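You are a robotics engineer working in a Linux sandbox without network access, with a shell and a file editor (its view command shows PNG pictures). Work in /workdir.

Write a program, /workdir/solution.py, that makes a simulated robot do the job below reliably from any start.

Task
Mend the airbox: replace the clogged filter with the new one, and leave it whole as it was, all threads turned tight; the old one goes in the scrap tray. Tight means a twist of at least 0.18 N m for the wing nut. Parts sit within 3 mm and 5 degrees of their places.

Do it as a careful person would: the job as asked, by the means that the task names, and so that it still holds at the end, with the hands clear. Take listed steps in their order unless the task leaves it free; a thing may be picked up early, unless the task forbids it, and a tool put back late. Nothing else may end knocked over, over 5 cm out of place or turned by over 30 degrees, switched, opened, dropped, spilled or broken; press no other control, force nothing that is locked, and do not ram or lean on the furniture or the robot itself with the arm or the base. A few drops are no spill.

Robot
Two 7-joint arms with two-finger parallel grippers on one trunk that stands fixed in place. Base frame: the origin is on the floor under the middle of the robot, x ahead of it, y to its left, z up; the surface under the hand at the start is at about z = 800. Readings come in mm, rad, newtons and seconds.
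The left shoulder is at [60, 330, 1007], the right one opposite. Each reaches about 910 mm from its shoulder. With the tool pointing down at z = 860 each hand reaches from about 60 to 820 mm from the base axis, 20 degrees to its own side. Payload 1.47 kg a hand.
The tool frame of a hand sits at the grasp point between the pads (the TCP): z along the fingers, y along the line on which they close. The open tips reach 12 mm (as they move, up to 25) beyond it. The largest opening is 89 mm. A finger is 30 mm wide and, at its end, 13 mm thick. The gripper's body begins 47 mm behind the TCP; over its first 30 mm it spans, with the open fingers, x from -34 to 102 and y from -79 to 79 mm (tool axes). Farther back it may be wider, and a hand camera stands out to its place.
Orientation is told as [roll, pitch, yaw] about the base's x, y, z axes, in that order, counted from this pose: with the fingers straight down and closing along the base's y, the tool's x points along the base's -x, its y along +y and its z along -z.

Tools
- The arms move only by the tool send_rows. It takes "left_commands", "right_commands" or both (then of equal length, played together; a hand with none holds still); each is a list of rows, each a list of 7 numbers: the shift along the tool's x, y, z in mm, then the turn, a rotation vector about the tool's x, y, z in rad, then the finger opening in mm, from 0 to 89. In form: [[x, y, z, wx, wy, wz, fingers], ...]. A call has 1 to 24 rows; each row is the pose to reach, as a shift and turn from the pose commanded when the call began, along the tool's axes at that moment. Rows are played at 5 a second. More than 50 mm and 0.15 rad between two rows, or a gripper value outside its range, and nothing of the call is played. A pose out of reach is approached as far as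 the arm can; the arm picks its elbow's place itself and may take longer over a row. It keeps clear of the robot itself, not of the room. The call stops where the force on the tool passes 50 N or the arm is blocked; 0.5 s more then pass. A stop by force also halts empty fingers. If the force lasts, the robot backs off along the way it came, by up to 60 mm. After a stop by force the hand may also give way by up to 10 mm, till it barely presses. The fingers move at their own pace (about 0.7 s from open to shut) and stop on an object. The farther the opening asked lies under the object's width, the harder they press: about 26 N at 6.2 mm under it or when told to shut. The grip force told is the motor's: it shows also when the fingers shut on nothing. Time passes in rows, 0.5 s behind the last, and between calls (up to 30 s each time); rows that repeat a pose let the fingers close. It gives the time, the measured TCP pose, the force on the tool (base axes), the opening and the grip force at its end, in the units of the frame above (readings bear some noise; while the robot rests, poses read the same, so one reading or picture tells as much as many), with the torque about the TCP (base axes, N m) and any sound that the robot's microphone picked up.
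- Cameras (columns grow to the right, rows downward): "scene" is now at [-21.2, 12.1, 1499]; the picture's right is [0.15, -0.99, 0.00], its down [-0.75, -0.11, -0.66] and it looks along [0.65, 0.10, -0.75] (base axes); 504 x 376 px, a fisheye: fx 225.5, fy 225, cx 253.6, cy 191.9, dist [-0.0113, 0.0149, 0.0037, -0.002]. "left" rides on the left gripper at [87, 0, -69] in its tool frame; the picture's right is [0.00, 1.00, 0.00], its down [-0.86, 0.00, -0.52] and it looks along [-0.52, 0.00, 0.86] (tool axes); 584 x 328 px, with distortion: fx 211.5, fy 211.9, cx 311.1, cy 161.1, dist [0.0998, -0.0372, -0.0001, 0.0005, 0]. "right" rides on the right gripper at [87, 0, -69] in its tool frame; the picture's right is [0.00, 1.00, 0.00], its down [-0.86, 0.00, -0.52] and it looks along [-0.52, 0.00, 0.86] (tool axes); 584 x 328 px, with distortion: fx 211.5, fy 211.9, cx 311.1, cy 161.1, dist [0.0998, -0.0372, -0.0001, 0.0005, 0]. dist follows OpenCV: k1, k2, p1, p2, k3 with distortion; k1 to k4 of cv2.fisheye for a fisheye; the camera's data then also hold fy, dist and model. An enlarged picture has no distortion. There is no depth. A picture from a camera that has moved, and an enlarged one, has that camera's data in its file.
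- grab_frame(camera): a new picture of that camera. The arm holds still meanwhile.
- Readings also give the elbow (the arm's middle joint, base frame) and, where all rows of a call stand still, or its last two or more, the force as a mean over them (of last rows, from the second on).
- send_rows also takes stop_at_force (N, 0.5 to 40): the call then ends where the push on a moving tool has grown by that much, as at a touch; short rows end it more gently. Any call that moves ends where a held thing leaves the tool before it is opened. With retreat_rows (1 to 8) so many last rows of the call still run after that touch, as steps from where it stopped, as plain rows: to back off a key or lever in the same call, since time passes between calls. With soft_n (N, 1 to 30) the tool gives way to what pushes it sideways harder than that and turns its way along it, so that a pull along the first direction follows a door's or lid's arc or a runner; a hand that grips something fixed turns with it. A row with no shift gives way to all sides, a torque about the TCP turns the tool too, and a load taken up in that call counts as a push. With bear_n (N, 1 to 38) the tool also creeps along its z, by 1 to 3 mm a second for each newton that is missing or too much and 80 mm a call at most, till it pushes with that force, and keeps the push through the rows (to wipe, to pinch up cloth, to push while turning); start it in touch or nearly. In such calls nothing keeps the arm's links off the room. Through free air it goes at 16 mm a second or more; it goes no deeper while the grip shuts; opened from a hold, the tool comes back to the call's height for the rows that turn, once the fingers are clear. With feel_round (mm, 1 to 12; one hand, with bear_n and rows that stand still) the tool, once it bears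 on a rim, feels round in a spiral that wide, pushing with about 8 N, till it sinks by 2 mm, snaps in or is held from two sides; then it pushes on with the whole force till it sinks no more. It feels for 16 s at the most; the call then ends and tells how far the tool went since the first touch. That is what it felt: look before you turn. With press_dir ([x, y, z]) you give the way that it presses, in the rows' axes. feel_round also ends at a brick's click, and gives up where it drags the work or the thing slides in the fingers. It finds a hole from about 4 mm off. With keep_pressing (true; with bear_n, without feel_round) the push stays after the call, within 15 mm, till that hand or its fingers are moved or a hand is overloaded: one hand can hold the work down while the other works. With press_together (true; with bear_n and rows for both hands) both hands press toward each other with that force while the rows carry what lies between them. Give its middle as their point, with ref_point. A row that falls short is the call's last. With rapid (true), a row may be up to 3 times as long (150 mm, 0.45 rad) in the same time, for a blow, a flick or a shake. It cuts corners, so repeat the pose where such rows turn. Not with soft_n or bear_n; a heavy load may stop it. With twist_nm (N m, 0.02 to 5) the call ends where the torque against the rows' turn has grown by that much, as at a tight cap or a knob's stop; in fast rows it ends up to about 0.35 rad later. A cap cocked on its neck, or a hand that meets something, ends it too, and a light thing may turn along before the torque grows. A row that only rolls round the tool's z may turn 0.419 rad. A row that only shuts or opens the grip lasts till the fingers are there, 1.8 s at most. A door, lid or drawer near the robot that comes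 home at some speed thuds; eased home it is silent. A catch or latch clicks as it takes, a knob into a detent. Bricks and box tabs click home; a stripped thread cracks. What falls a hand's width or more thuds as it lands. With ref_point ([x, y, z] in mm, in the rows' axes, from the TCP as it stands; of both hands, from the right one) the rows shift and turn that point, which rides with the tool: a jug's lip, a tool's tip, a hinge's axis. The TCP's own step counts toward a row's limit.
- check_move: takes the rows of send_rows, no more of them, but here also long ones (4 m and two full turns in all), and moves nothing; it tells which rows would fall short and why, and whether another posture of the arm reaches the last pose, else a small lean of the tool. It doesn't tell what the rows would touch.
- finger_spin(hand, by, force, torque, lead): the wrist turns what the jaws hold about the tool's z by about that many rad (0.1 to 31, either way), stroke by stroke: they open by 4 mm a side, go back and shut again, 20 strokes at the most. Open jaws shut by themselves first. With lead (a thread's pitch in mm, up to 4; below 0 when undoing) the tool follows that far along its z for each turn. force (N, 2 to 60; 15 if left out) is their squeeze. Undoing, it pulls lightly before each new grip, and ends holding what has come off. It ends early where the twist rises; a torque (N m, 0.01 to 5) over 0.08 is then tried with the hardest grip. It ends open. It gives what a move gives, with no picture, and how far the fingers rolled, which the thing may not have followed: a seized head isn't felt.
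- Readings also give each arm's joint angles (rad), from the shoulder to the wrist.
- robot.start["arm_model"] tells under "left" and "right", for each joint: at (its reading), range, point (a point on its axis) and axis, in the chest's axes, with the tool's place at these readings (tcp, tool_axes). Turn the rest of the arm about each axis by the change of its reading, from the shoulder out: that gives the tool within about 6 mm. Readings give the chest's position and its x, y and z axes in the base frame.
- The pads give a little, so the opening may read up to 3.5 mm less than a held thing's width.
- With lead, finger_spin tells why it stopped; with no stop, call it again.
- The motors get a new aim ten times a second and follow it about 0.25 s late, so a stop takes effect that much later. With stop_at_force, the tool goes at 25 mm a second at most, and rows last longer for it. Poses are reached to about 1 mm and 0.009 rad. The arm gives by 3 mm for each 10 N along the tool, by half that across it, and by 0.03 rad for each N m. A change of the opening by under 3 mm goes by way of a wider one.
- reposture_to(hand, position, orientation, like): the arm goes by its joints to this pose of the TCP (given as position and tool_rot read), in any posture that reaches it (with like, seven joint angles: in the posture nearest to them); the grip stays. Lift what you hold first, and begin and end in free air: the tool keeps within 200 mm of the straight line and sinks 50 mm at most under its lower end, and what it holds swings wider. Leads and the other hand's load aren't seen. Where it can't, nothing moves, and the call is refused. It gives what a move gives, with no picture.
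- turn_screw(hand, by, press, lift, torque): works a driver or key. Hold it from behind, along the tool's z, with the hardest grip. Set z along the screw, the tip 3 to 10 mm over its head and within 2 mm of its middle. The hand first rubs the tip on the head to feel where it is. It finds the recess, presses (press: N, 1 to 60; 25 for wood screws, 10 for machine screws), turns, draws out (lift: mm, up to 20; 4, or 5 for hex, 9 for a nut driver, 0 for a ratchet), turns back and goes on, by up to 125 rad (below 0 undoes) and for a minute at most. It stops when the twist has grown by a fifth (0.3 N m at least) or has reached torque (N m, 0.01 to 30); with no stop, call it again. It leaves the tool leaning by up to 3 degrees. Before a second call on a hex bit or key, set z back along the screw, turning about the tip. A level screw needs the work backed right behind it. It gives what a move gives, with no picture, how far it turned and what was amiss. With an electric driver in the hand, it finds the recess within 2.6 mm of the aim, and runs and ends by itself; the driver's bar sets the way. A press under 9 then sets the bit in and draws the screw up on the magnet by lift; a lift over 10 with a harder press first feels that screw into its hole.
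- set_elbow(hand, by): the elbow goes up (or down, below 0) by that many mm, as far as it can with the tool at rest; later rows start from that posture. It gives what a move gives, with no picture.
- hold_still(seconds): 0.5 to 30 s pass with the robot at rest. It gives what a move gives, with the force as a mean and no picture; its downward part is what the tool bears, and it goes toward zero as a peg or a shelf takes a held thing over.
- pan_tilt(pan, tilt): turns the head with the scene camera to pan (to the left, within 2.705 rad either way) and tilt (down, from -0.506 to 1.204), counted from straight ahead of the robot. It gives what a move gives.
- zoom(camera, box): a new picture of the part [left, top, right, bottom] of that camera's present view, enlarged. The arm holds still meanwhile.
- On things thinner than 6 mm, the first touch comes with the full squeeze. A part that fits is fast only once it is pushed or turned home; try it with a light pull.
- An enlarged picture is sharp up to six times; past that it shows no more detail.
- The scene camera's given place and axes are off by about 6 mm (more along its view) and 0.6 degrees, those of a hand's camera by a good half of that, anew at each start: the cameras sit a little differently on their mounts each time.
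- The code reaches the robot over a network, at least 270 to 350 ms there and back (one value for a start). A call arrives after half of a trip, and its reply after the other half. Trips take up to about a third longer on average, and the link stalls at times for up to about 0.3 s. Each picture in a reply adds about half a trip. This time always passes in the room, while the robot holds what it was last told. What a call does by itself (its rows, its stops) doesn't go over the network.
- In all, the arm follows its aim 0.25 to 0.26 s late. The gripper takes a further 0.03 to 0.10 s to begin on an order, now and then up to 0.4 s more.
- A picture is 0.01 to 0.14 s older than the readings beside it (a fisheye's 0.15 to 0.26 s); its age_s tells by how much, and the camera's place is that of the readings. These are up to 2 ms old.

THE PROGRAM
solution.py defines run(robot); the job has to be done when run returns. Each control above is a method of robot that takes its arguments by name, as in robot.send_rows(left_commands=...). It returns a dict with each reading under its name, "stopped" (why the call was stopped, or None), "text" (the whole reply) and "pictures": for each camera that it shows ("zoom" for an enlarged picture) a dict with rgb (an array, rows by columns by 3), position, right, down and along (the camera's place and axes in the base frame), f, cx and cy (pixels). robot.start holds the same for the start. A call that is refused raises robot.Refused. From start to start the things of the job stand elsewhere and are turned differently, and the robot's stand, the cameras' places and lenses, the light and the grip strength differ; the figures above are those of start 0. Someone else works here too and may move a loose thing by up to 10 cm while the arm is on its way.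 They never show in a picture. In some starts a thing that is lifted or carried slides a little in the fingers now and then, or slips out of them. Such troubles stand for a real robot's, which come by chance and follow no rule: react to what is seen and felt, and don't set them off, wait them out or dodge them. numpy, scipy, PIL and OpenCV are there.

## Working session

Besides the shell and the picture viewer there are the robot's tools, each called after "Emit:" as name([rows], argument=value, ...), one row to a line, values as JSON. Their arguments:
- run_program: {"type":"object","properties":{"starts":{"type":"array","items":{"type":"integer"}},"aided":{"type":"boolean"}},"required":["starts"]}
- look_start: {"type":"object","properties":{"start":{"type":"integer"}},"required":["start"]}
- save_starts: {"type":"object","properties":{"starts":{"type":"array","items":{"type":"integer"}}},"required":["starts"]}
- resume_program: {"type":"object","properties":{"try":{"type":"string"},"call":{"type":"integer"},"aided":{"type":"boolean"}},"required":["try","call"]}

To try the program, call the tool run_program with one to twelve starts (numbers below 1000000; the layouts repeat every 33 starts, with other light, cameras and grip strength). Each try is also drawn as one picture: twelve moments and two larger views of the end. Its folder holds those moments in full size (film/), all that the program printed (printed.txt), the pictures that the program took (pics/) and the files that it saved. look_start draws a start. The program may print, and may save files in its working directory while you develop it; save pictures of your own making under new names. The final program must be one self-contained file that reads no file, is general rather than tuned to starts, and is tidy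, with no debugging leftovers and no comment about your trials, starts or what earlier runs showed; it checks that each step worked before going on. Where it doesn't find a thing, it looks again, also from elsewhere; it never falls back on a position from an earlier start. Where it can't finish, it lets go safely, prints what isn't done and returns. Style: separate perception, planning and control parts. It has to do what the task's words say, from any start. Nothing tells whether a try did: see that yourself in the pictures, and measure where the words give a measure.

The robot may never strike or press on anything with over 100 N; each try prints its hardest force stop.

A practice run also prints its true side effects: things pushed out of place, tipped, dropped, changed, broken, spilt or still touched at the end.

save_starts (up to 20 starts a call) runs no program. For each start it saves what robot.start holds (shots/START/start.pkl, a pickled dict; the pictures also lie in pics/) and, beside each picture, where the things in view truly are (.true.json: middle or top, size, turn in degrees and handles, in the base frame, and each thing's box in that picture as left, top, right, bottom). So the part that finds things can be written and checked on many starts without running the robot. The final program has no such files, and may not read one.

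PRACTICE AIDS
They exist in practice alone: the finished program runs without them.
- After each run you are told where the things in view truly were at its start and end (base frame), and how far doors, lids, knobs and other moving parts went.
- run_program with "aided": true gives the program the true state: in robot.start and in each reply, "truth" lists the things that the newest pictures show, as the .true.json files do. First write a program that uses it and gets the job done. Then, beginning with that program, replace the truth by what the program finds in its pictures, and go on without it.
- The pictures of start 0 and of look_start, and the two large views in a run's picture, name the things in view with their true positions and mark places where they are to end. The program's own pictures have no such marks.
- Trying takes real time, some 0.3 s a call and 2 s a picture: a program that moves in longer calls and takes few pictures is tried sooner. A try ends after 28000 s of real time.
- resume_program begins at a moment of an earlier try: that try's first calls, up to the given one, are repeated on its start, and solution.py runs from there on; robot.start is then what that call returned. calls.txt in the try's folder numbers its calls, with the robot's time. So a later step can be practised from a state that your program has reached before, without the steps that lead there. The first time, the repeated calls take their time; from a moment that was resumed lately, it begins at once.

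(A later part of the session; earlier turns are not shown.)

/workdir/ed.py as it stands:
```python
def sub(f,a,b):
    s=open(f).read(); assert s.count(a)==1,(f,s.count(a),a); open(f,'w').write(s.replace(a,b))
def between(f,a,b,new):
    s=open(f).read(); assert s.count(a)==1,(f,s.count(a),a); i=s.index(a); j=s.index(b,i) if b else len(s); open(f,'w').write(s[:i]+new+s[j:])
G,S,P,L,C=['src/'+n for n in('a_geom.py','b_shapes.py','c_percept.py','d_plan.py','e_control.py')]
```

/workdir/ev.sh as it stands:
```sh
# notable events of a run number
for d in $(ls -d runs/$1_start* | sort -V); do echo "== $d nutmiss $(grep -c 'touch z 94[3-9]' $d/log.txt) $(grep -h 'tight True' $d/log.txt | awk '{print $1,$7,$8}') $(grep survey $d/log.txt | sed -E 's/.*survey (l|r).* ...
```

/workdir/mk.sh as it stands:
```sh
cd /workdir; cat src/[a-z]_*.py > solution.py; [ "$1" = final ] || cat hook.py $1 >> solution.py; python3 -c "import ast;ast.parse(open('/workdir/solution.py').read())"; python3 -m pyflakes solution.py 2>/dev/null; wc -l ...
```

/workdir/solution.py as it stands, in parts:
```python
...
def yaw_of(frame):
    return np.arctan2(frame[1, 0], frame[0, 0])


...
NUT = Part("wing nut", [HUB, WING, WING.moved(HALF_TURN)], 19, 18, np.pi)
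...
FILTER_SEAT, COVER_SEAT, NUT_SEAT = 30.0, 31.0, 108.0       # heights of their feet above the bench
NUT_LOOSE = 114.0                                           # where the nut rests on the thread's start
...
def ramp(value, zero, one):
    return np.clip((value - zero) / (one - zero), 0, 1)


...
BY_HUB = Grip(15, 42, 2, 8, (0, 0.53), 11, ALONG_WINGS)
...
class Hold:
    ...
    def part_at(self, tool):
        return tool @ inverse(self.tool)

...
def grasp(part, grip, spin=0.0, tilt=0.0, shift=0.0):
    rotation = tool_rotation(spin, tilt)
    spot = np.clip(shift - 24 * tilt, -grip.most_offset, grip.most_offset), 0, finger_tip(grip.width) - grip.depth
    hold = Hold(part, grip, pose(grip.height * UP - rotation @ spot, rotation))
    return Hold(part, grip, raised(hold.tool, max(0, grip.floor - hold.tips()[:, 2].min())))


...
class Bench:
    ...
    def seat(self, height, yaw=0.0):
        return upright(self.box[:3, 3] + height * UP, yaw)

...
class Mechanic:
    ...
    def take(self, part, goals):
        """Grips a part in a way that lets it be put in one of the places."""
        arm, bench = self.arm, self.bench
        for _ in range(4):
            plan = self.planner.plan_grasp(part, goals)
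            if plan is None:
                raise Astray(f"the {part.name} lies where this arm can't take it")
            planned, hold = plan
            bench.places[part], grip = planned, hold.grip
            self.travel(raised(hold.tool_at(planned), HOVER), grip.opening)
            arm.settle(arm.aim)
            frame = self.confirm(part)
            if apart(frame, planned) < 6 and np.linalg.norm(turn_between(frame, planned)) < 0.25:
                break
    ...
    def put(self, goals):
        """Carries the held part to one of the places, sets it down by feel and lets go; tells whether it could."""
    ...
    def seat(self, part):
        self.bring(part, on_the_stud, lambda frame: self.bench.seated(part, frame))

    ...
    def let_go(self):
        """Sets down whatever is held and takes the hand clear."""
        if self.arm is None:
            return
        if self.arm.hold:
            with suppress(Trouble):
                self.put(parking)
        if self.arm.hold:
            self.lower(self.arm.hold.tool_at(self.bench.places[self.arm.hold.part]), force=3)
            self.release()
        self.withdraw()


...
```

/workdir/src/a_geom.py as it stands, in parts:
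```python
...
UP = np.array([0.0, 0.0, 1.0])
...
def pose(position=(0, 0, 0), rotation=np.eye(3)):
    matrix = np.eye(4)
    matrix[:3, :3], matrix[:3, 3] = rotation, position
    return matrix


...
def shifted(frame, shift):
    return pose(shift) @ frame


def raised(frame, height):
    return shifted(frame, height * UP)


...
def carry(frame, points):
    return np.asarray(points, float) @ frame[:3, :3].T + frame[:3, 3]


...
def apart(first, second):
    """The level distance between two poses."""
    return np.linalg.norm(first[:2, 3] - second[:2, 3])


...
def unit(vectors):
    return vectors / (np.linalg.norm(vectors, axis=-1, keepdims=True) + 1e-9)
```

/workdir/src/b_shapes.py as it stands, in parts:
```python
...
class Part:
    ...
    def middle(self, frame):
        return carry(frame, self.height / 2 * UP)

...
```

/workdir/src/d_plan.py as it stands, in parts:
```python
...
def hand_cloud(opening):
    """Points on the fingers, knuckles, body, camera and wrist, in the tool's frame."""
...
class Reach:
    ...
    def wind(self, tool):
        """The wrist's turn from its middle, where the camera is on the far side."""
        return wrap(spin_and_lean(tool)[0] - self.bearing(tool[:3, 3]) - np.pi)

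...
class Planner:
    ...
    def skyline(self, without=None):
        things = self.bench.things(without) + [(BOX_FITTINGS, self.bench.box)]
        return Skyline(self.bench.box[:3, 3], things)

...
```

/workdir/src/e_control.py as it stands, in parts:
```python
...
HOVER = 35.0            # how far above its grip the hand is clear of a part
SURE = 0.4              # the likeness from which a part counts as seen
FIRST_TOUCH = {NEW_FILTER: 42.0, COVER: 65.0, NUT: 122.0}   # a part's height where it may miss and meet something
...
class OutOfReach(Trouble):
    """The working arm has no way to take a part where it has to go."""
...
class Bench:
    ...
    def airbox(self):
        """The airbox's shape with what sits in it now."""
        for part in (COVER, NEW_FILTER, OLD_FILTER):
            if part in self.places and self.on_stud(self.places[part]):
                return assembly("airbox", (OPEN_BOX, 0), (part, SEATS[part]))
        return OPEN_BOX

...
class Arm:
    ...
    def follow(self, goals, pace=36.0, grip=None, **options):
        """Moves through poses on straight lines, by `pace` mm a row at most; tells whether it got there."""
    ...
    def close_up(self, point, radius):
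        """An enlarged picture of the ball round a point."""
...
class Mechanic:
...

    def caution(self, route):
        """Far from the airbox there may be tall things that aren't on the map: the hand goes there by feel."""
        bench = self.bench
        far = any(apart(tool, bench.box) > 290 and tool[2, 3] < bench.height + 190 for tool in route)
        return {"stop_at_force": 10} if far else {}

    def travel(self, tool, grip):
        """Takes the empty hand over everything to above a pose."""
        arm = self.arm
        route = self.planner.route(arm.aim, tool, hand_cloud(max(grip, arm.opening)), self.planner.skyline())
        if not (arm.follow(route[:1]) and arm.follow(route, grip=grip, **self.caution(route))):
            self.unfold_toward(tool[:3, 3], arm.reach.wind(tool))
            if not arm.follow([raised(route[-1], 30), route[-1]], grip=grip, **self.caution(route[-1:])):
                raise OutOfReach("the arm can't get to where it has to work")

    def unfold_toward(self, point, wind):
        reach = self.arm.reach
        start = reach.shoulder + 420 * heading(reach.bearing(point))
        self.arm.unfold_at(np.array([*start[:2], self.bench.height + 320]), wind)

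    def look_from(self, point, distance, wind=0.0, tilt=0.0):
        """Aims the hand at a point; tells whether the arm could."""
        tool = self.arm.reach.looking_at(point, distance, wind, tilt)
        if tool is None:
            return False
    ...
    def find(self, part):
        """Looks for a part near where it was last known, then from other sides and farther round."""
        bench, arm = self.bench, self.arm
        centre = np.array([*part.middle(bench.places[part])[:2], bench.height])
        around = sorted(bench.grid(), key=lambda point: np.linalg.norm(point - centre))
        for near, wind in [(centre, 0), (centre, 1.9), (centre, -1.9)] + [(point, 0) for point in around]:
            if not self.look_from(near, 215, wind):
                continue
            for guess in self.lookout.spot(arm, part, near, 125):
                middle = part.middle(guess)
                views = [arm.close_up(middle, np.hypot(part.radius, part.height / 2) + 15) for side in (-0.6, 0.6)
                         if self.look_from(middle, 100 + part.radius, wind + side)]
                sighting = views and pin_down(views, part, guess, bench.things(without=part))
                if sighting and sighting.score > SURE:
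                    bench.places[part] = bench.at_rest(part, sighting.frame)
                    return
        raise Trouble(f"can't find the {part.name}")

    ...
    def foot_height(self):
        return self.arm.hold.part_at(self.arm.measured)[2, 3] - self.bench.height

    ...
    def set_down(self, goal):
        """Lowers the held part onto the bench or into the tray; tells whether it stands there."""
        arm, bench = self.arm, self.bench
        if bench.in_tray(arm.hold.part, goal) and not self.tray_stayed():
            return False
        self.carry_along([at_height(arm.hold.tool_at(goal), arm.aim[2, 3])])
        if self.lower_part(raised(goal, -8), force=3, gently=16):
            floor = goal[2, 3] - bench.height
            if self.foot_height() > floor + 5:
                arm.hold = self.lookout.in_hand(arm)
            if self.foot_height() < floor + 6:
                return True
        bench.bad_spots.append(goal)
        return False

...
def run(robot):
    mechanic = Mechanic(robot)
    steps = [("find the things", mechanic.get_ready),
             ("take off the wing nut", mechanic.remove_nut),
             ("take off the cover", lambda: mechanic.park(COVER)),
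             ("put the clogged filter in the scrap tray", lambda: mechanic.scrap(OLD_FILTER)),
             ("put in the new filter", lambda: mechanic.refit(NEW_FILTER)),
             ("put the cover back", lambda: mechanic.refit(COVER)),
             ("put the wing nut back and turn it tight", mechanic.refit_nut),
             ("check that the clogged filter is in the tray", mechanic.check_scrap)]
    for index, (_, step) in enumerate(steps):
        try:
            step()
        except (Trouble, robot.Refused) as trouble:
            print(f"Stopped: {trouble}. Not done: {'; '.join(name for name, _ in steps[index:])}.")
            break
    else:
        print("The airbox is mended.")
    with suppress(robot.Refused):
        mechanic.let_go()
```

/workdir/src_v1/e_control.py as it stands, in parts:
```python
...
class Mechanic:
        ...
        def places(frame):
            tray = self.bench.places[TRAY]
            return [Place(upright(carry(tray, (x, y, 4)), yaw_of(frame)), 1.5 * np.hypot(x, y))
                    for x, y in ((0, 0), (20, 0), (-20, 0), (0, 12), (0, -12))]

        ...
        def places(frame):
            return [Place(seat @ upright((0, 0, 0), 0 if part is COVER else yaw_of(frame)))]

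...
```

```bash
cd /workdir && sed -n '/^12[0-9]/,/^13[5-9]/p' runs/033_start21/log.txt | cut -c1-220 | head -20; grep -E "^ *(131|132|133)\b" runs/033_start21/calls.txt | cut -c1-300; echo; grep -E "^(18[0-5]|22[7-9]|23[0-3])" runs/033_start4/log.txt | cut -c1-200; echo; grep -E "^(43[0-9]|44[0-9]|47[0-9])" runs/033_start4/log.txt | cut -c1-200;  grep -E "^ *(47[0-7])\b" runs/033_start4/calls.txt | cut -c1-300
```

```text
121 265.8    measure wing nut [417.7 -24.3 800.1 y-44 t0.2] 0.63 guess [417.9 -24.6 800.0 y-45 t0.0] TRUE[418 -25 800 y135 t0]@121
125 275.4   measure wing nut [417.9 -24.8 799.9 y-45 t0.0] 0.72 guess [417.7 -24.3 800.0 y-44 t0.0] TRUE[418 -25 800 y135 t0]@125
129 283.2   measure wing nut [419.0 -24.1 800.1 y-45 t0.0] 0.70 guess [417.9 -24.8 799.9 y-45 t0.0] TRUE[418 -25 800 y135 t0]@129
131 286.9  TOOK wing nut g3 tilt 0 wind -1.6 stretch 0.67 open 36.8 F [ 0.4 -0.1 -0.5] q [0.89, 0.309, -0.094, 2.082, 0.04, 0.754, -1.585]
132 290.1  ! send_rows stopped in row 11 (left hand): the held thing left the tool; the commanded pose is now the measured one ['heard: thud']
134 294.1  MESS TRUE[251 113 -4 y121 t90]@134 [-144.22  271.74 -793.02]
143 336.4   pin wing nut [579.6 8.4 821.6 y69 t122.1] 0.26 guess [583.9 -13.3 815.6 y128 t86.8] TRUE[251 113 -4 y121 t90]@143
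149 352.4   pin wing nut [580.9 -9.2 811.9 y139 t90.5] 0.22 guess [583.9 -10.8 807.7 y124 t88.0] TRUE[251 113 -4 y121 t90]@149
158 402.7   pin wing nut [606.4 70.5 816.8 y61 t88.8] 0.10 guess [603.7 50.4 815.5 y131 t87.2] TRUE[251 113 -4 y121 t90]@158
164 417.9   pin wing nut [604.1 56.1 814.3 y132 t118.9] 0.10 guess [604.2 49.9 815.4 y129 t86.2] TRUE[251 113 -4 y121 t90]@164
174 473.4   pin wing nut [550.9 0.9 897.4 y-160 t87.6] 0.27 guess [545.0 -1.8 899.4 y-159 t90.1] TRUE[251 113 -4 y121 t90]@174
180 488.7   pin wing nut [562.5 13.0 898.7 y-118 t89.5] 0.32 guess [532.8 5.0 899.0 y142 t87.2] TRUE[251 113 -4 y121 t90]@180
189 539.9   pin wing nut [581.2 -11.6 816.7 y130 t105.9] 0.24 guess [582.3 -11.9 815.8 y122 t91.3] TRUE[251 113 -4 y121 t90]@189
195 559.0   pin wing nut [572.2 -16.5 805.4 y126 t89.8] 0.24 guess [581.7 -11.8 807.9 y123 t91.1] TRUE[251 113 -4 y121 t90]@195
204 612.0   pin wing nut [529.4 25.9 909.3 y70 t123.3] 0.20 guess [519.6 30.3 904.7 y29 t126.5] TRUE[251 113 -4 y121 t90]@204
210 630.9   pin wing nut [485.7 9.2 807.8 y29 t0.4] 0.14 guess [484.7 9.2 807.9 y33 t5.9] TRUE[251 113 -4 y121 t90]@210
219 684.1   pin wing nut [484.4 12.3 803.7 y30 t1.4] 0.17 guess [479.2 12.6 812.8 y85 t125.0] TRUE[251 113 -4 y121 t90]@219
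225 699.1   pin wing nut [510.4 32.0 894.9 y71 t118.6] 0.25 guess [513.1 24.4 899.6 y40 t91.0] TRUE[251 113 -4 y121 t90]@225
234 747.3   pin wing nut [744.3 -200.1 810.1 y-136 t91.9] 0.15 guess [725.4 -178.8 808.3 y52 t92.5] TRUE[251 113 -4 y121 t90]@234
240 762.2   pin wing nut [750.7 -193.7 808.7 y-132 t92.0] 0.15 guess [725.3 -178.9 808.2 y53 t92.6] TRUE[251 113 -4 y121 t90]@240
131 286.9 s send_rows
132 290.1 s send_rows
133 291.2 s send_rows

182 413.9   measure wing nut [520.5 504.3 799.9 y22 t0.0] 0.73 guess [519.8 504.8 800.0 y21 t0.0] TRUE[520 505 800 y-159 t0]@182
183 416.4  TOOK wing nut g3 tilt 0 wind 1.6 stretch 0.65 open 37.1 F [ 0.5 -0.6 -0.4] q [-0.159, 0.272, -0.23, 2.14, 0.091, 0.735, 1.499]
184 421.0  ! send_rows stopped in row 19 (left hand): the held thing left the tool; the commanded pose is now the measured one ['heard: thud']
230 542.2   measure wing nut [515.9 538.1 800.0 y136 t0.0] 0.74 guess [515.4 538.4 800.0 y136 t0.0] TRUE[516 539 800 y-44 t0]@230
231 545.0  TOOK wing nut g3 tilt 40 wind 0.4 stretch 0.45 open 36.6 F [ 0.1  0.9 -0.1] q [-0.143, 0.178, -0.328, 2.367, -1.901, 0.18, 2.208]
232 548.8  ! send_rows stopped in row 15 (left hand): the held thing left the tool; the commanded pose is now the measured one ['heard: thud, thud, thud']
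233 549.8   JUMP wing nut [220.0, 338.0, 15.0] -> [235.0, 279.0, 7.0] tilt 90

434 1442.4    EXC travel OutOfReach the arm can't get to where it has to work
439 1466.3   pin wing nut [952.8 313.7 809.4 y-86 t90.2] 0.37 guess [941.7 292.2 808.7 y166 t92.3] TRUE[236 279 -4 y-50 t90]@439
443 1492.8    EXC travel OutOfReach the arm can't get to where it has to work
448 1517.9   pin wing nut [960.3 326.6 810.1 y90 t90.1] 0.21 guess [971.7 335.5 800.1 y161 t0.0] TRUE[236 279 -4 y-50 t90]@448
476 1658.7    ! reposture_to stopped (left hand): the force on the tool passed its limit at 50 N (the readings are from after the stop); the commanded pose is now the measured one 
477 1660.0    EXC travel OutOfReach the arm can't get to where it has to work
477 1660.0   pin wing nut [918.4 232.8 806.3 y-0 t93.6] 0.23 guess [924.6 214.4 806.3 y-175 t89.6] TRUE[236 279 -4 y-50 t90]@477
470 1633.5 s send_rows
471 1635.8 s reposture_to
472 1654.6 s send_rows
473 1654.9 s zoom
474 1656.1 s send_rows
475 1657.5 s send_rows
476 1658.7 s reposture_to
477 1660.0 s send_rows
```

```bash
cd /workdir && rm -rf src_v4 && cp -r src src_v4 && python3 - <<'E'
from ed import *
sub(C,'''            if self.foot_height() < floor + 6:
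''','''            if self.foot_height() < floor + (25 if arm.hold.grip.loose else 6):
''')
between(C,'    def caution(self, route):','    def unfold_toward(','''    def caution(self, route):
        """Far from the airbox there may be tall things that aren't on the map: the hand goes there by feel."""
        bench = self.bench
        far = any(apart(tool, bench.box) > MAPPED and tool[2, 3] < bench.height + 190 for tool in route)
        return {"stop_at_force": 10} if far else {}

    def draw_back(self):
        """Takes the hand off whatever it has met, toward the free air above the airbox."""
        way = unit(carry(self.bench.box, 400 * UP) - self.arm.aim[:3, 3])
        self.arm.follow([shifted(self.arm.aim, 100 * way)], stop_at_force=15)

    def travel(self, tool, grip):
        """Takes the empty hand over everything to above a pose."""
        arm = self.arm
        route = self.planner.route(arm.aim, tool, hand_cloud(max(grip, arm.opening)), self.planner.skyline())
        if arm.follow(route[:1]) and arm.follow(route, grip=grip, **self.caution(route)):
            return
        self.draw_back()
        self.unfold_toward(tool[:3, 3], arm.reach.wind(tool))
        if not arm.follow([raised(route[-1], 30), route[-1]], grip=grip, **self.caution(route[-1:])):
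            self.draw_back()
            raise OutOfReach("the arm can't get to where it has to work")

''')
sub(C,'''SURE = 0.4  ''','''MAPPED = 290.0          # how far round the airbox nothing stands but the things of the job
SURE = 0.4  ''')
sub(C,'''                middle = part.middle(guess)
                views = [arm.close_up(middle, np.hypot(part.radius, part.height / 2) + 15) for side in (-0.6, 0.6)
                         if self.look_from(middle, 100 + part.radius, wind + side)]
''','''                middle = part.middle(guess)
                distance = 100 + part.radius if apart(guess, bench.box) < MAPPED else 215
                views = [arm.close_up(middle, np.hypot(part.radius, part.height / 2) + 15) for side in (-0.6, 0.6)
                         if self.look_from(middle, distance, wind + side)]
''')
sub(C,'''        except (Trouble, robot.Refused) as trouble:
''','''        except Exception as trouble:    # whatever stops the job, the hand still has to let go safely
''')
E
python3 lint.py final; grep -h " found " runs/0{28,32}_start*/log.txt | python3 -c "
import sys,re,numpy as np
for l in sys.stdin:
    v=[list(map(float,m)) for m in re.findall(r'\[(-?[\d.]+) (-?[\d.]+) ',l)]
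    v=np.array(v); print(np.round(np.linalg.norm(v[1:]-v[0],axis=1)),end=' ')
"
```

```text
unused local x1 in _creases
unused local z1 in _creases
unused local floor in pin_down
unused local disc in clutter
unused local leans in between
unused local spins in between
unused local shift in move_box
unused local middle in find
undefined _inject in run
unused global _tb
unused def __getattr__
long 324 121
long 360 121
long 514 121
long 585 121
long 1616 122
long 1788 144
long 1789 130
long 1792 136
long 1805 232
long 1807 127
long 1828 350
long 1830 240
long 1831 321
long 1832 121
long 1838 255
long 1840 306
long 1841 141
long 1842 212
long 1843 163
long 1844 155
long 1854 146
long 1858 125
long 1871 149
[162. 222.] [178. 216.] [172. 216.] [139. 202.] [122. 169.] [266. 208.] [130. 196.] [166. 207.] [134. 201.] [125. 183.] [134. 197.] [217. 193.] [266. 208.] [190. 232.] [161. 169.] [146. 159.] [122. 179.] [174. 210.] [162. 231.] [111. 226.] [223. 238.] [145. 225.] [152. 213.] [141. 213.] 
```

```bash
cd /workdir && bash mk.sh final >/dev/null; awk 'length>120{print NR": "$0}' solution.py
```

```text
324:                 scale = np.tan(angle) * np.polyval([k[4], k[1], k[0], 1], np.minimum(np.tan(angle), 1.6) ** 2) / off_axis
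360:                     "brown": ramp(hue, -20, -8) * ramp(hue, 34, 26) * ramp(strength, 0.12, 0.25) * ramp(value, 0.8, 0.6),
514:         ways = itertools.product([(tilt, 0) for tilt in (0, 0.25, 0.55, 0.85, 1.15, 1.5)], [(4, 90), (30, 60), (58, 40)])
585:     peaks = (strength > 0.7 * strength.max()) & (strength == maximum_filter(strength, (13, 7), mode=("wrap", "nearest")))
1626:         self.bench.places[NUT] = self.bench.seat(np.clip(nut[2, 3] - self.bench.height, NUT_SEAT, NUT_LOOSE), yaw_of(nut))
```

```bash
cd /workdir && python3 - <<'E'
from ed import *
sub(P,'''                scale = np.tan(angle) * np.polyval([k[4], k[1], k[0], 1], np.minimum(np.tan(angle), 1.6) ** 2) / off_axis
''','''                slope = np.tan(angle)
                scale = slope * np.polyval([k[4], k[1], k[0], 1], np.minimum(slope, 1.6) ** 2) / off_axis
''')
sub(P,'''                    "brown": ramp(hue, -20, -8) * ramp(hue, 34, 26) * ramp(strength, 0.12, 0.25) * ramp(value, 0.8, 0.6),
''','''                    "brown": (ramp(hue, -20, -8) * ramp(hue, 34, 26) * ramp(strength, 0.12, 0.25)
                              * ramp(value, 0.8, 0.6)),
''')
sub(P,'''        ways = itertools.product([(tilt, 0) for tilt in (0, 0.25, 0.55, 0.85, 1.15, 1.5)], [(4, 90), (30, 60), (58, 40)])
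''','''        leanings = [(tilt, 0) for tilt in (0, 0.25, 0.55, 0.85, 1.15, 1.5)]
        ways = itertools.product(leanings, [(4, 90), (30, 60), (58, 40)])
''')
sub(P,'''    peaks = (strength > 0.7 * strength.max()) & (strength == maximum_filter(strength, (13, 7), mode=("wrap", "nearest")))
''','''    best_near = maximum_filter(strength, (13, 7), mode=("wrap", "nearest"))
    peaks = (strength > 0.7 * strength.max()) & (strength == best_near)
''')
sub(C,'''        arm = self.arm
        nut = grasp(NUT, BY_HUB).part_at(arm.aim)
        self.bench.places[NUT] = self.bench.seat(np.clip(nut[2, 3] - self.bench.height, NUT_SEAT, NUT_LOOSE), yaw_of(nut))
''','''        arm, bench = self.arm, self.bench
        nut = grasp(NUT, BY_HUB).part_at(arm.aim)
        bench.places[NUT] = bench.seat(np.clip(nut[2, 3] - bench.height, NUT_SEAT, NUT_LOOSE), yaw_of(nut))
''')
sub(C,'''            with suppress(Trouble):
                self.put(parking)
''','''            with suppress(Exception):
                self.put(parking)
''')
E
bash mk.sh final; awk 'length>120{print NR": "$0}' solution.py; bash mk.sh
```

```text
1796 solution.py
1872 solution.py
```

Emit:
run_program(starts=[123,124,125,126,127,128,129,130,131,132,133,134], aided=true)

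```text
start 123: the program ran to its end; ended at 629 s after 296 calls; force stops 0; side effects: none; picture: runs/034_start123/film.png
truly, at the start (base frame, mm): new filter middle [697.0, 22.0, 829.0], turned -91.0 degrees; grey airbox cover middle [615.0, 92.0, 870.0], turned -135.0 degrees; scrap tray top [517.0, -91.0, 804.0], turned -174.0 degrees; scrap tray middle [517.0, -91.0, 815.0], turned -174.0 degrees
truly, at the end (base frame, mm): new filter middle [615.0, 91.0, 859.0], turned -91.0 degrees; grey airbox cover middle [615.0, 91.0, 869.0], turned -131.0 degrees; wing nut middle [615.0, 92.0, 917.0], turned 50.0 degrees; clogged filter middle [517.0, -90.0, 833.0], turned -135.0 degrees; scrap tray top [517.0, -91.0, 804.0], turned -174.0 degrees; scrap tray middle [517.0, -91.0, 815.0], turned -174.0 degrees
truly, parts that move: gear selector star turns from 0 (shut) to 216 (open) degrees: 0 at the start, 0 to 0 on the way, 0 at the end; crankshaft turns from 0 (shut) to 360 (open) degrees: 0 at the start, 0 to 0 on the way, 0 at the end; main shaft turns from 0 (shut) to 360 (open) degrees: 0 at the start, 0 to 0 on the way, 0 at the end; right carton flap turns from 0 (shut) to 190 (open) degrees: -0 at the start, -0 to -0 on the way, -0 at the end
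The airbox is mended.

start 124: the program ran to its end; ended at 638 s after 296 calls; force stops 0; side effects: none; picture: runs/034_start124/film.png
truly, at the start (base frame, mm): new filter middle [731.0, 86.0, 829.0], turned 33.0 degrees; grey airbox cover middle [615.0, 21.0, 870.0], turned -135.0 degrees; wing nut middle [615.0, 21.0, 917.0], turned -135.0 degrees; scrap tray top [574.0, -175.0, 804.0], turned -158.0 degrees; scrap tray middle [574.0, -175.0, 815.0], turned -158.0 degrees
truly, at the end (base frame, mm): new filter middle [615.0, 21.0, 859.0], turned 34.0 degrees; grey airbox cover middle [615.0, 21.0, 869.0], turned -134.0 degrees; wing nut middle [615.0, 21.0, 917.0], turned 41.0 degrees; clogged filter middle [570.0, -177.0, 833.0], turned -135.0 degrees; scrap tray top [574.0, -175.0, 804.0], turned -158.0 degrees; scrap tray middle [574.0, -175.0, 815.0], turned -158.0 degrees
truly, parts that move: gear selector star turns from 0 (shut) to 216 (open) degrees: 0 at the start, 0 to 0 on the way, 0 at the end; crankshaft turns from 0 (shut) to 360 (open) degrees: 0 at the start, 0 to 0 on the way, 0 at the end; main shaft turns from 0 (shut) to 360 (open) degrees: 0 at the start, 0 to 0 on the way, 0 at the end
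The airbox is mended.

start 125: the program ran to its end; ended at 725 s after 314 calls; force stops 0; side effects: none; picture: runs/034_start125/film.png
truly, at the start (base frame, mm): new filter middle [784.0, 121.0, 829.0], turned 129.0 degrees; grey airbox cover middle [615.0, 92.0, 870.0], turned -135.0 degrees; wing nut middle [615.0, 92.0, 917.0], turned -135.0 degrees; scrap tray top [493.0, -78.0, 804.0], turned -125.0 degrees; scrap tray middle [493.0, -78.0, 815.0], turned -125.0 degrees
truly, at the end (base frame, mm): new filter middle [615.0, 91.0, 859.0], turned 129.0 degrees; grey airbox cover middle [615.0, 92.0, 869.0], turned -130.0 degrees; wing nut middle [615.0, 92.0, 917.0], turned 91.0 degrees; clogged filter middle [492.0, -79.0, 833.0], turned -135.0 degrees; scrap tray top [493.0, -78.0, 804.0], turned -125.0 degrees; scrap tray middle [493.0, -78.0, 815.0], turned -125.0 degrees
truly, parts that move: gear selector star turns from 0 (shut) to 216 (open) degrees: 0 at the start, 0 to 0 on the way, 0 at the end; crankshaft turns from 0 (shut) to 360 (open) degrees: 0 at the start, 0 to 0 on the way, 0 at the end; right carton flap turns from 0 (shut) to 190 (open) degrees: -0 at the start, -0 to -0 on the way, -0 at the end; main shaft turns from 0 (shut) to 360 (open) degrees: 0 at the start, 0 to 0 on the way, 0 at the end
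The airbox is mended.

start 126: the program ran to its end; ended at 739 s after 342 calls; force stops 0; side effects: none; picture: runs/034_start126/film.png
truly, at the start (base frame, mm): new filter middle [368.0, 519.0, 829.0], turned 6.0 degrees; grey airbox cover middle [370.0, 350.0, 870.0], turned -90.0 degrees; wing nut middle [370.0, 350.0, 917.0], turned -90.0 degrees; scrap tray top [381.0, 125.0, 804.0], turned -88.0 degrees; scrap tray middle [381.0, 125.0, 815.0], turned -88.0 degrees
truly, at the end (base frame, mm): new filter middle [370.0, 351.0, 859.0], turned 6.0 degrees; grey airbox cover middle [369.0, 350.0, 869.0], turned -89.0 degrees; wing nut middle [370.0, 350.0, 917.0], turned -69.0 degrees; clogged filter middle [381.0, 124.0, 833.0], turned -90.0 degrees; scrap tray top [381.0, 125.0, 804.0], turned -88.0 degrees; scrap tray middle [381.0, 125.0, 815.0], turned -88.0 degrees
truly, parts that move: gear selector star turns from 0 (shut) to 216 (open) degrees: 0 at the start, 0 to 0 on the way, 0 at the end; crankshaft turns from 0 (shut) to 360 (open) degrees: 0 at the start, 0 to 0 on the way, 0 at the end; main shaft turns from 0 (shut) to 360 (open) degrees: 0 at the start, 0 to 0 on the way, 0 at the end; right carton flap turns from 0 (shut) to 190 (open) degrees: -0 at the start, -0 to -0 on the way, -0 at the end
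The airbox is mended.

start 127: the program ran to its end; ended at 732 s after 314 calls; force stops 0; side effects: none; picture: runs/034_start127/film.png
truly, at the start (base frame, mm): new filter middle [810.0, 59.0, 829.0], turned -69.0 degrees; grey airbox cover middle [580.0, -85.0, 870.0], turned -135.0 degrees; wing nut middle [580.0, -85.0, 917.0], turned -135.0 degrees; scrap tray top [527.0, -301.0, 804.0], turned -145.0 degrees; scrap tray middle [527.0, -301.0, 815.0], turned -145.0 degrees
truly, at the end (base frame, mm): new filter middle [580.0, -85.0, 859.0], turned -68.0 degrees; grey airbox cover middle [580.0, -85.0, 869.0], turned -134.0 degrees; wing nut middle [580.0, -85.0, 917.0], turned -120.0 degrees; clogged filter middle [527.0, -303.0, 833.0], turned -135.0 degrees; scrap tray top [527.0, -301.0, 804.0], turned -145.0 degrees; scrap tray middle [527.0, -301.0, 815.0], turned -145.0 degrees
truly, parts that move: gear selector star turns from 0 (shut) to 216 (open) degrees: 0 at the start, 0 to 0 on the way, 0 at the end; right carton flap turns from 0 (shut) to 190 (open) degrees: -0 at the start, -0 to -0 on the way, -0 at the end; crankshaft turns from 0 (shut) to 360 (open) degrees: 0 at the start, 0 to 0 on the way, 0 at the end; main shaft turns from 0 (shut) to 360 (open) degrees: 0 at the start, 0 to 0 on the way, 0 at the end
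The airbox is mended.

start 128: the program ran to its end; ended at 665 s after 297 calls; force stops 0; side effects: none; picture: runs/034_start128/film.png
truly, at the start (base frame, mm): new filter middle [719.0, 167.0, 829.0], turned -43.0 degrees; grey airbox cover middle [580.0, -14.0, 870.0], turned -135.0 degrees; wing nut middle [580.0, -14.0, 917.0], turned -135.0 degrees; scrap tray top [511.0, -184.0, 804.0], turned -136.0 degrees; scrap tray middle [511.0, -184.0, 815.0], turned -136.0 degrees
truly, at the end (base frame, mm): new filter middle [580.0, -14.0, 859.0], turned -43.0 degrees; grey airbox cover middle [580.0, -15.0, 869.0], turned -135.0 degrees; wing nut middle [580.0, -14.0, 917.0], turned -140.0 degrees; clogged filter middle [514.0, -188.0, 833.0], turned -135.0 degrees; scrap tray top [511.0, -184.0, 804.0], turned -136.0 degrees; scrap tray middle [511.0, -184.0, 815.0], turned -136.0 degrees
truly, parts that move: gear selector star turns from 0 (shut) to 216 (open) degrees: 0 at the start, 0 to 0 on the way, 0 at the end; right carton flap turns from 0 (shut) to 190 (open) degrees: -0 at the start, -0 to -0 on the way, -0 at the end; crankshaft turns from 0 (shut) to 360 (open) degrees: 0 at the start, 0 to 0 on the way, 0 at the end; main shaft turns from 0 (shut) to 360 (open) degrees: 0 at the start, 0 to 0 on the way, 0 at the end
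The airbox is mended.

start 129: the program ran to its end; ended at 774 s after 383 calls; force stops 0; side effects: none; picture: runs/034_start129/film.png
truly, at the start (base frame, mm): new filter middle [735.0, 71.0, 829.0], turned -134.0 degrees; grey airbox cover middle [615.0, 21.0, 870.0], turned -135.0 degrees; wing nut middle [615.0, 21.0, 917.0], turned -135.0 degrees; scrap tray top [580.0, -169.0, 804.0], turned -120.0 degrees; scrap tray middle [580.0, -169.0, 815.0], turned -120.0 degrees
truly, at the end (base frame, mm): new filter middle [616.0, 21.0, 859.0], turned -133.0 degrees; grey airbox cover middle [615.0, 21.0, 869.0], turned -136.0 degrees; wing nut middle [615.0, 21.0, 917.0], turned -98.0 degrees; clogged filter middle [580.0, -168.0, 833.0], turned -135.0 degrees; scrap tray top [580.0, -169.0, 804.0], turned -120.0 degrees; scrap tray middle [580.0, -169.0, 815.0], turned -120.0 degrees
truly, parts that move: gear selector star turns from 0 (shut) to 216 (open) degrees: 0 at the start, 0 to 0 on the way, 0 at the end; crankshaft turns from 0 (shut) to 360 (open) degrees: 0 at the start, 0 to 0 on the way, 0 at the end; main shaft turns from 0 (shut) to 360 (open) degrees: 0 at the start, 0 to 0 on the way, 0 at the end
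The airbox is mended.

start 130: the program ran to its end; ended at 646 s after 295 calls; force stops 0; side effects: none; picture: runs/034_start130/film.png
truly, at the start (base frame, mm): new filter middle [764.0, 33.0, 829.0], turned 111.0 degrees; grey airbox cover middle [615.0, 21.0, 870.0], turned -135.0 degrees; wing nut middle [615.0, 21.0, 917.0], turned -135.0 degrees; scrap tray top [425.0, -100.0, 804.0], turned -133.0 degrees; scrap tray middle [425.0, -100.0, 815.0], turned -133.0 degrees
truly, at the end (base frame, mm): new filter middle [615.0, 20.0, 859.0], turned 112.0 degrees; grey airbox cover middle [615.0, 21.0, 869.0], turned -134.0 degrees; wing nut middle [615.0, 21.0, 917.0], turned 96.0 degrees; clogged filter middle [425.0, -101.0, 833.0], turned -135.0 degrees; scrap tray top [425.0, -100.0, 804.0], turned -133.0 degrees; scrap tray middle [425.0, -100.0, 815.0], turned -133.0 degrees
truly, parts that move: gear selector star turns from 0 (shut) to 216 (open) degrees: 0 at the start, 0 to 0 on the way, 0 at the end; crankshaft turns from 0 (shut) to 360 (open) degrees: 0 at the start, 0 to 0 on the way, 0 at the end; main shaft turns from 0 (shut) to 360 (open) degrees: 0 at the start, 0 to 0 on the way, 0 at the end; right carton flap turns from 0 (shut) to 190 (open) degrees: -0 at the start, -0 to -0 on the way, -0 at the end
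The airbox is mended.

start 131: the program ran to its end; ended at 977 s after 416 calls; force stops 0; side effects: none; picture: runs/034_start131/film.png
truly, at the start (base frame, mm): new filter middle [452.0, 553.0, 829.0], turned 168.0 degrees; grey airbox cover middle [370.0, 350.0, 870.0], turned -90.0 degrees; wing nut middle [370.0, 350.0, 917.0], turned -90.0 degrees; scrap tray top [440.0, 173.0, 804.0], turned -103.0 degrees; scrap tray middle [440.0, 173.0, 815.0], turned -103.0 degrees; bolt dish middle [620.0, 555.0, 821.0], turned -90.0 degrees; cover bolt middle [746.0, 357.0, 938.0], turned -90.0 degrees
truly, at the end (base frame, mm): new filter middle [371.0, 350.0, 859.0], turned 172.0 degrees; grey airbox cover middle [371.0, 349.0, 869.0], turned -86.0 degrees; wing nut middle [370.0, 350.0, 917.0], turned -47.0 degrees; clogged filter middle [439.0, 171.0, 833.0], turned -90.0 degrees; scrap tray top [440.0, 173.0, 804.0], turned -103.0 degrees; scrap tray middle [440.0, 173.0, 815.0], turned -103.0 degrees
truly, parts that move: gear selector star turns from 0 (shut) to 216 (open) degrees: 0 at the start, 0 to 0 on the way, 0 at the end; crankshaft turns from 0 (shut) to 360 (open) degrees: 0 at the start, 0 to 0 on the way, 0 at the end; right carton flap turns from 0 (shut) to 190 (open) degrees: -0 at the start, -0 to -0 on the way, -0 at the end; main shaft turns from 0 (shut) to 360 (open) degrees: 0 at the start, 0 to 0 on the way, 0 at the end
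The airbox is mended.

start 132: the program ran to its end; ended at 2012 s after 463 calls; force stops 0; side effects: af nut on the floor; picture: runs/034_start132/film.png
truly, at the start (base frame, mm): new filter middle [788.0, 101.0, 829.0], turned -101.0 degrees; grey airbox cover middle [651.0, 127.0, 870.0], turned -135.0 degrees; wing nut middle [651.0, 127.0, 917.0], turned -135.0 degrees; scrap tray top [528.0, -10.0, 804.0], turned -137.0 degrees; scrap tray middle [528.0, -10.0, 815.0], turned -137.0 degrees
truly, at the end (base frame, mm): new filter middle [788.0, 101.0, 829.0], turned -101.0 degrees; grey airbox cover middle [651.0, 127.0, 870.0], turned -135.0 degrees; wing nut middle [529.0, 178.0, 9.0], turned 4.0 degrees; scrap tray top [528.0, -10.0, 804.0], turned -137.0 degrees; scrap tray middle [528.0, -10.0, 815.0], turned -137.0 degrees
truly, parts that move: gear selector star turns from 0 (shut) to 216 (open) degrees: 0 at the start, 0 to 0 on the way, 0 at the end; crankshaft turns from 0 (shut) to 360 (open) degrees: 0 at the start, 0 to 0 on the way, 0 at the end; main shaft turns from 0 (shut) to 360 (open) degrees: 0 at the start, 0 to 0 on the way, 0 at the end; right carton flap turns from 0 (shut) to 190 (open) degrees: -0 at the start, -0 to -0 on the way, -0 at the end
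Stopped: can't find the wing nut. Not done: take off the wing nut; take off the cover; put the clogged filter in the scrap tray; put in the new filter; put the cover back; put the wing nut back and turn it tight; check that the clogged filter is in the tray.

start 133: the program ran to its end; ended at 645 s after 294 calls; force stops 0; side effects: none; picture: runs/034_start133/film.png
truly, at the start (base frame, mm): new filter middle [598.0, 169.0, 829.0], turned 163.0 degrees; grey airbox cover middle [544.0, 21.0, 870.0], turned -135.0 degrees; wing nut middle [544.0, 21.0, 917.0], turned -135.0 degrees; scrap tray top [407.0, -161.0, 804.0], turned -170.0 degrees; scrap tray middle [407.0, -161.0, 815.0], turned -170.0 degrees
truly, at the end (base frame, mm): new filter middle [544.0, 21.0, 859.0], turned 163.0 degrees; grey airbox cover middle [544.0, 21.0, 869.0], turned -135.0 degrees; wing nut middle [544.0, 21.0, 917.0], turned -116.0 degrees; clogged filter middle [405.0, -162.0, 833.0], turned -135.0 degrees; scrap tray top [407.0, -161.0, 804.0], turned -170.0 degrees; scrap tray middle [407.0, -161.0, 815.0], turned -170.0 degrees
truly, parts that move: gear selector star turns from 0 (shut) to 216 (open) degrees: 0 at the start, 0 to 0 on the way, 0 at the end; right carton flap turns from 0 (shut) to 190 (open) degrees: -0 at the start, -0 to -0 on the way, -0 at the end; crankshaft turns from 0 (shut) to 360 (open) degrees: 0 at the start, 0 to 0 on the way, 0 at the end; main shaft turns from 0 (shut) to 360 (open) degrees: 0 at the start, 0 to 0 on the way, 0 at the end
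The airbox is mended.

start 134: the program ran to its end; ended at 677 s after 312 calls; force stops 0; side effects: none; picture: runs/034_start134/film.png
truly, at the start (base frame, mm): new filter middle [705.0, 102.0, 829.0], turned -152.0 degrees; grey airbox cover middle [544.0, 21.0, 870.0], turned -135.0 degrees; wing nut middle [544.0, 21.0, 917.0], turned -135.0 degrees; scrap tray top [406.0, -138.0, 804.0], turned -166.0 degrees; scrap tray middle [406.0, -138.0, 815.0], turned -166.0 degrees
truly, at the end (base frame, mm): new filter middle [545.0, 21.0, 859.0], turned -157.0 degrees; grey airbox cover middle [544.0, 21.0, 869.0], turned -130.0 degrees; wing nut middle [544.0, 21.0, 917.0], turned -109.0 degrees; clogged filter middle [405.0, -139.0, 833.0], turned -135.0 degrees; scrap tray top [406.0, -138.0, 804.0], turned -166.0 degrees; scrap tray middle [406.0, -138.0, 815.0], turned -166.0 degrees
truly, parts that move: gear selector star turns from 0 (shut) to 216 (open) degrees: 0 at the start, 0 to 0 on the way, 0 at the end; right carton flap turns from 0 (shut) to 190 (open) degrees: -0 at the start, -0 to -0 on the way, -0 at the end; crankshaft turns from 0 (shut) to 360 (open) degrees: 0 at the start, 0 to 0 on the way, 0 at the end; main shaft turns from 0 (shut) to 360 (open) degrees: 0 at the start, 0 to 0 on the way, 0 at the end
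The airbox is mended.
```

```bash
cd /workdir; bash ev.sh 034 | cut -c1-180; grep -E "^(10[5-9]|11[0-9]|12[0-5])" runs/034_start132/log.txt | cut -c1-200; grep survey runs/034_start132/log.txt | cut -c1-200
```

```text
== runs/034_start123 nutmiss 0 271 -0.14 0.42] l n 9 res 0.6 edges [(135, 139), (-135, 352)]
132 306.3 ! send_rows ['heard: thud']
134 309.0 ! send_rows stopped in row 1 (left hand): the held thing left the tool 
134 309.0 EXC put Astray the cover slipped out of the fingers
== runs/034_start124 nutmiss 0 271 0.56] [1.6 l n 9 res 0.6 edges [(135, 136)]
== runs/034_start125 nutmiss 1 289 -0.02 0.45] l n 9 res 0.4 edges [(135, 139), (-135, 352)]
212 498.2 JUMP wing nut [722.0, 218.0, 809.0] -> [808.0, 181.0, 809.0] tilt 0
214 499.3 measure wing nut None 0.00 guess [722.5 217.6 799.9 y-9 t0.0] TRUE[808 181 800 y172 t0]@214
216 504.9 EXC take Astray the fingers didn't close on the wing nut
== runs/034_start126 nutmiss 5 317 0.41] [ l n 9 res 0.7 edges [(180, 139)]
212 468.6 JUMP wing nut [487.0, 418.0, 809.0] -> [434.0, 476.0, 809.0] tilt 0
214 469.6 measure wing nut None 0.04 guess [487.3 417.2 799.9 y12 t0.0] TRUE[434 476 800 y19 t0]@214
216 475.1 EXC take Astray the fingers didn't close on the wing nut
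== runs/034_start127 nutmiss 0 289 0.38] [-0.1 l n 9 res 0.4 edges [(135, 136), (135, 139)]
221 474.0 EXC put Astray the wing nut slipped out of the fingers
223 476.5 JUMP wing nut [580.0, -85.0, 937.0] -> [580.0, -85.0, 923.0] tilt 0
== runs/034_start128 nutmiss 0 272 0.42] [-3.9 l n 8 res 0.5 edges [(135, 139)]
== runs/034_start129 nutmiss 9 358 0.42] [-1.9 l n 9 res 0.8 edges [(135, 139), (-135, 355)]
189 417.2 JUMP grey airbox cover [455.0, -71.0, 838.0] -> [502.0, -42.0, 838.0] tilt 0
191 418.2 measure cover None 0.00 guess [454.3 -71.6 800.1 y0 t0.0] TRUE[502 -42 800 y-137 t0]@191
191 418.2 EXC take Astray the cover isn't where it was
253 525.9 measure wing nut None 0.26 guess [624.0 19.5 914.7 y-19 t0.0] TRUE[624 19 902 y-23 t58]@253
== runs/034_start130 nutmiss 0 270 0.49] [-0.3 l n 9 res 0.3 edges [(135, 139)]
== runs/034_start131 nutmiss 0 391 0.38] [-0.9 l n 8 res 0.5 edges [(180, 139)]
117 285.2 ! send_rows stopped in row 4 (left hand): the held thing left the tool 
117 285.2 EXC put Astray the wing nut slipped out of the fingers
138 373.3 EXC put Stuck the wing nut doesn't come off
175 465.9 EXC put Stuck the wing nut doesn't come off
261 666.1 JUMP grey airbox cover [513.0, 433.0, 838.0] -> [441.0, 477.0, 838.0] tilt 0
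264 669.1 measure new filter None 0.35 guess [453.0 552.8 800.1 y0 t0.0] TRUE[452 553 800 y168 t0]@264
264 669.1 EXC take Astray the new filter isn't where it was
281 704.0 measure new filter None 0.21 guess [452.0 552.3 800.3 y-0 t0.0] TRUE[452 553 800 y168 t0]@281
297 734.4 measure cover None 0.00 guess [513.9 432.8 800.1 y-0 t0.0] TRUE[441 477 800 y-91 t0]@297
297 734.4 EXC take Astray the cover isn't where it was
== runs/034_start132 nutmiss 0  l n 9 res 0.7 edges [(135, 139), (-135, 355)]
113 266.5 ! send_rows stopped in row 14 (left hand): the held thing left the tool ['heard: thud']
113 266.5 EXC put Astray the wing nut slipped out of the fingers
220 771.4 ! send_rows stopped in row 6 (left hand): the held thing left the tool ['heard: thud']
220 771.4 EXC put Astray the wing nut slipped out of the fingers
221 772.5 JUMP wing nut [491.0, 331.0, 117.0] -> [529.0, 178.0, 9.0] tilt 0
221 772.5 ! send_rows ['heard: thud']
461 1995.5 EXC find Trouble can't find the wing nut
== runs/034_start133 nutmiss 0 269 0.53] [ l n 8 res 0.5 edges [(135, 136)]
== runs/034_start134 nutmiss 0 287 0.43] [ l n 9 res 0.9 edges [(135, 136)]
169 392.0 JUMP new filter [705.0, 102.0, 829.0] -> [653.0, 118.0, 829.0] tilt 0
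171 393.1 measure new filter None 0.00 guess [706.3 101.5 799.9 y0 t0.0] TRUE[653 118 800 y-153 t0]@171
171 393.1 EXC take Astray the new filter isn't where it was
106 250.3     measure wing nut [650.2 127.0 914.0 y72 t0.0] 0.62 guess [650.6 126.8 914.1 y72 t0.0] TRUE[651 127 914 y-108 t0]@106
110 256.2     measure wing nut [651.1 127.4 914.0 y72 t0.0] 0.58 guess [650.2 127.0 914.0 y72 t0.0] TRUE[651 127 914 y-108 t0]@110
111 259.7    TOOK wing nut g0 tilt 0 wind -1.6 stretch 0.89 open 14.9 F [ 1.9 -0.7 -0.1] q [0.504, 0.562, -0.241, 1.36, 0.136, 1.232, -1.635]
113 266.5     ! send_rows stopped in row 14 (left hand): the held thing left the tool; the commanded pose is now the measured one ['heard: thud']
113 266.5     EXC put Astray the wing nut slipped out of the fingers
122 308.8    pin wing nut [643.8 151.3 913.3 y26 t94.3] 0.23 guess [648.9 151.4 915.5 y20 t93.7] TRUE[825 242 795 y163 t122]@122
 38  82.1   survey left [650.6 126.8 800.1 y45 t0.0] TRUE[651 127 831 y-135 t0]@38 mount [ 1.52 -1.43 -0.34] n 9 res 0.7 edges [(135, 139), (-135, 355)]
```

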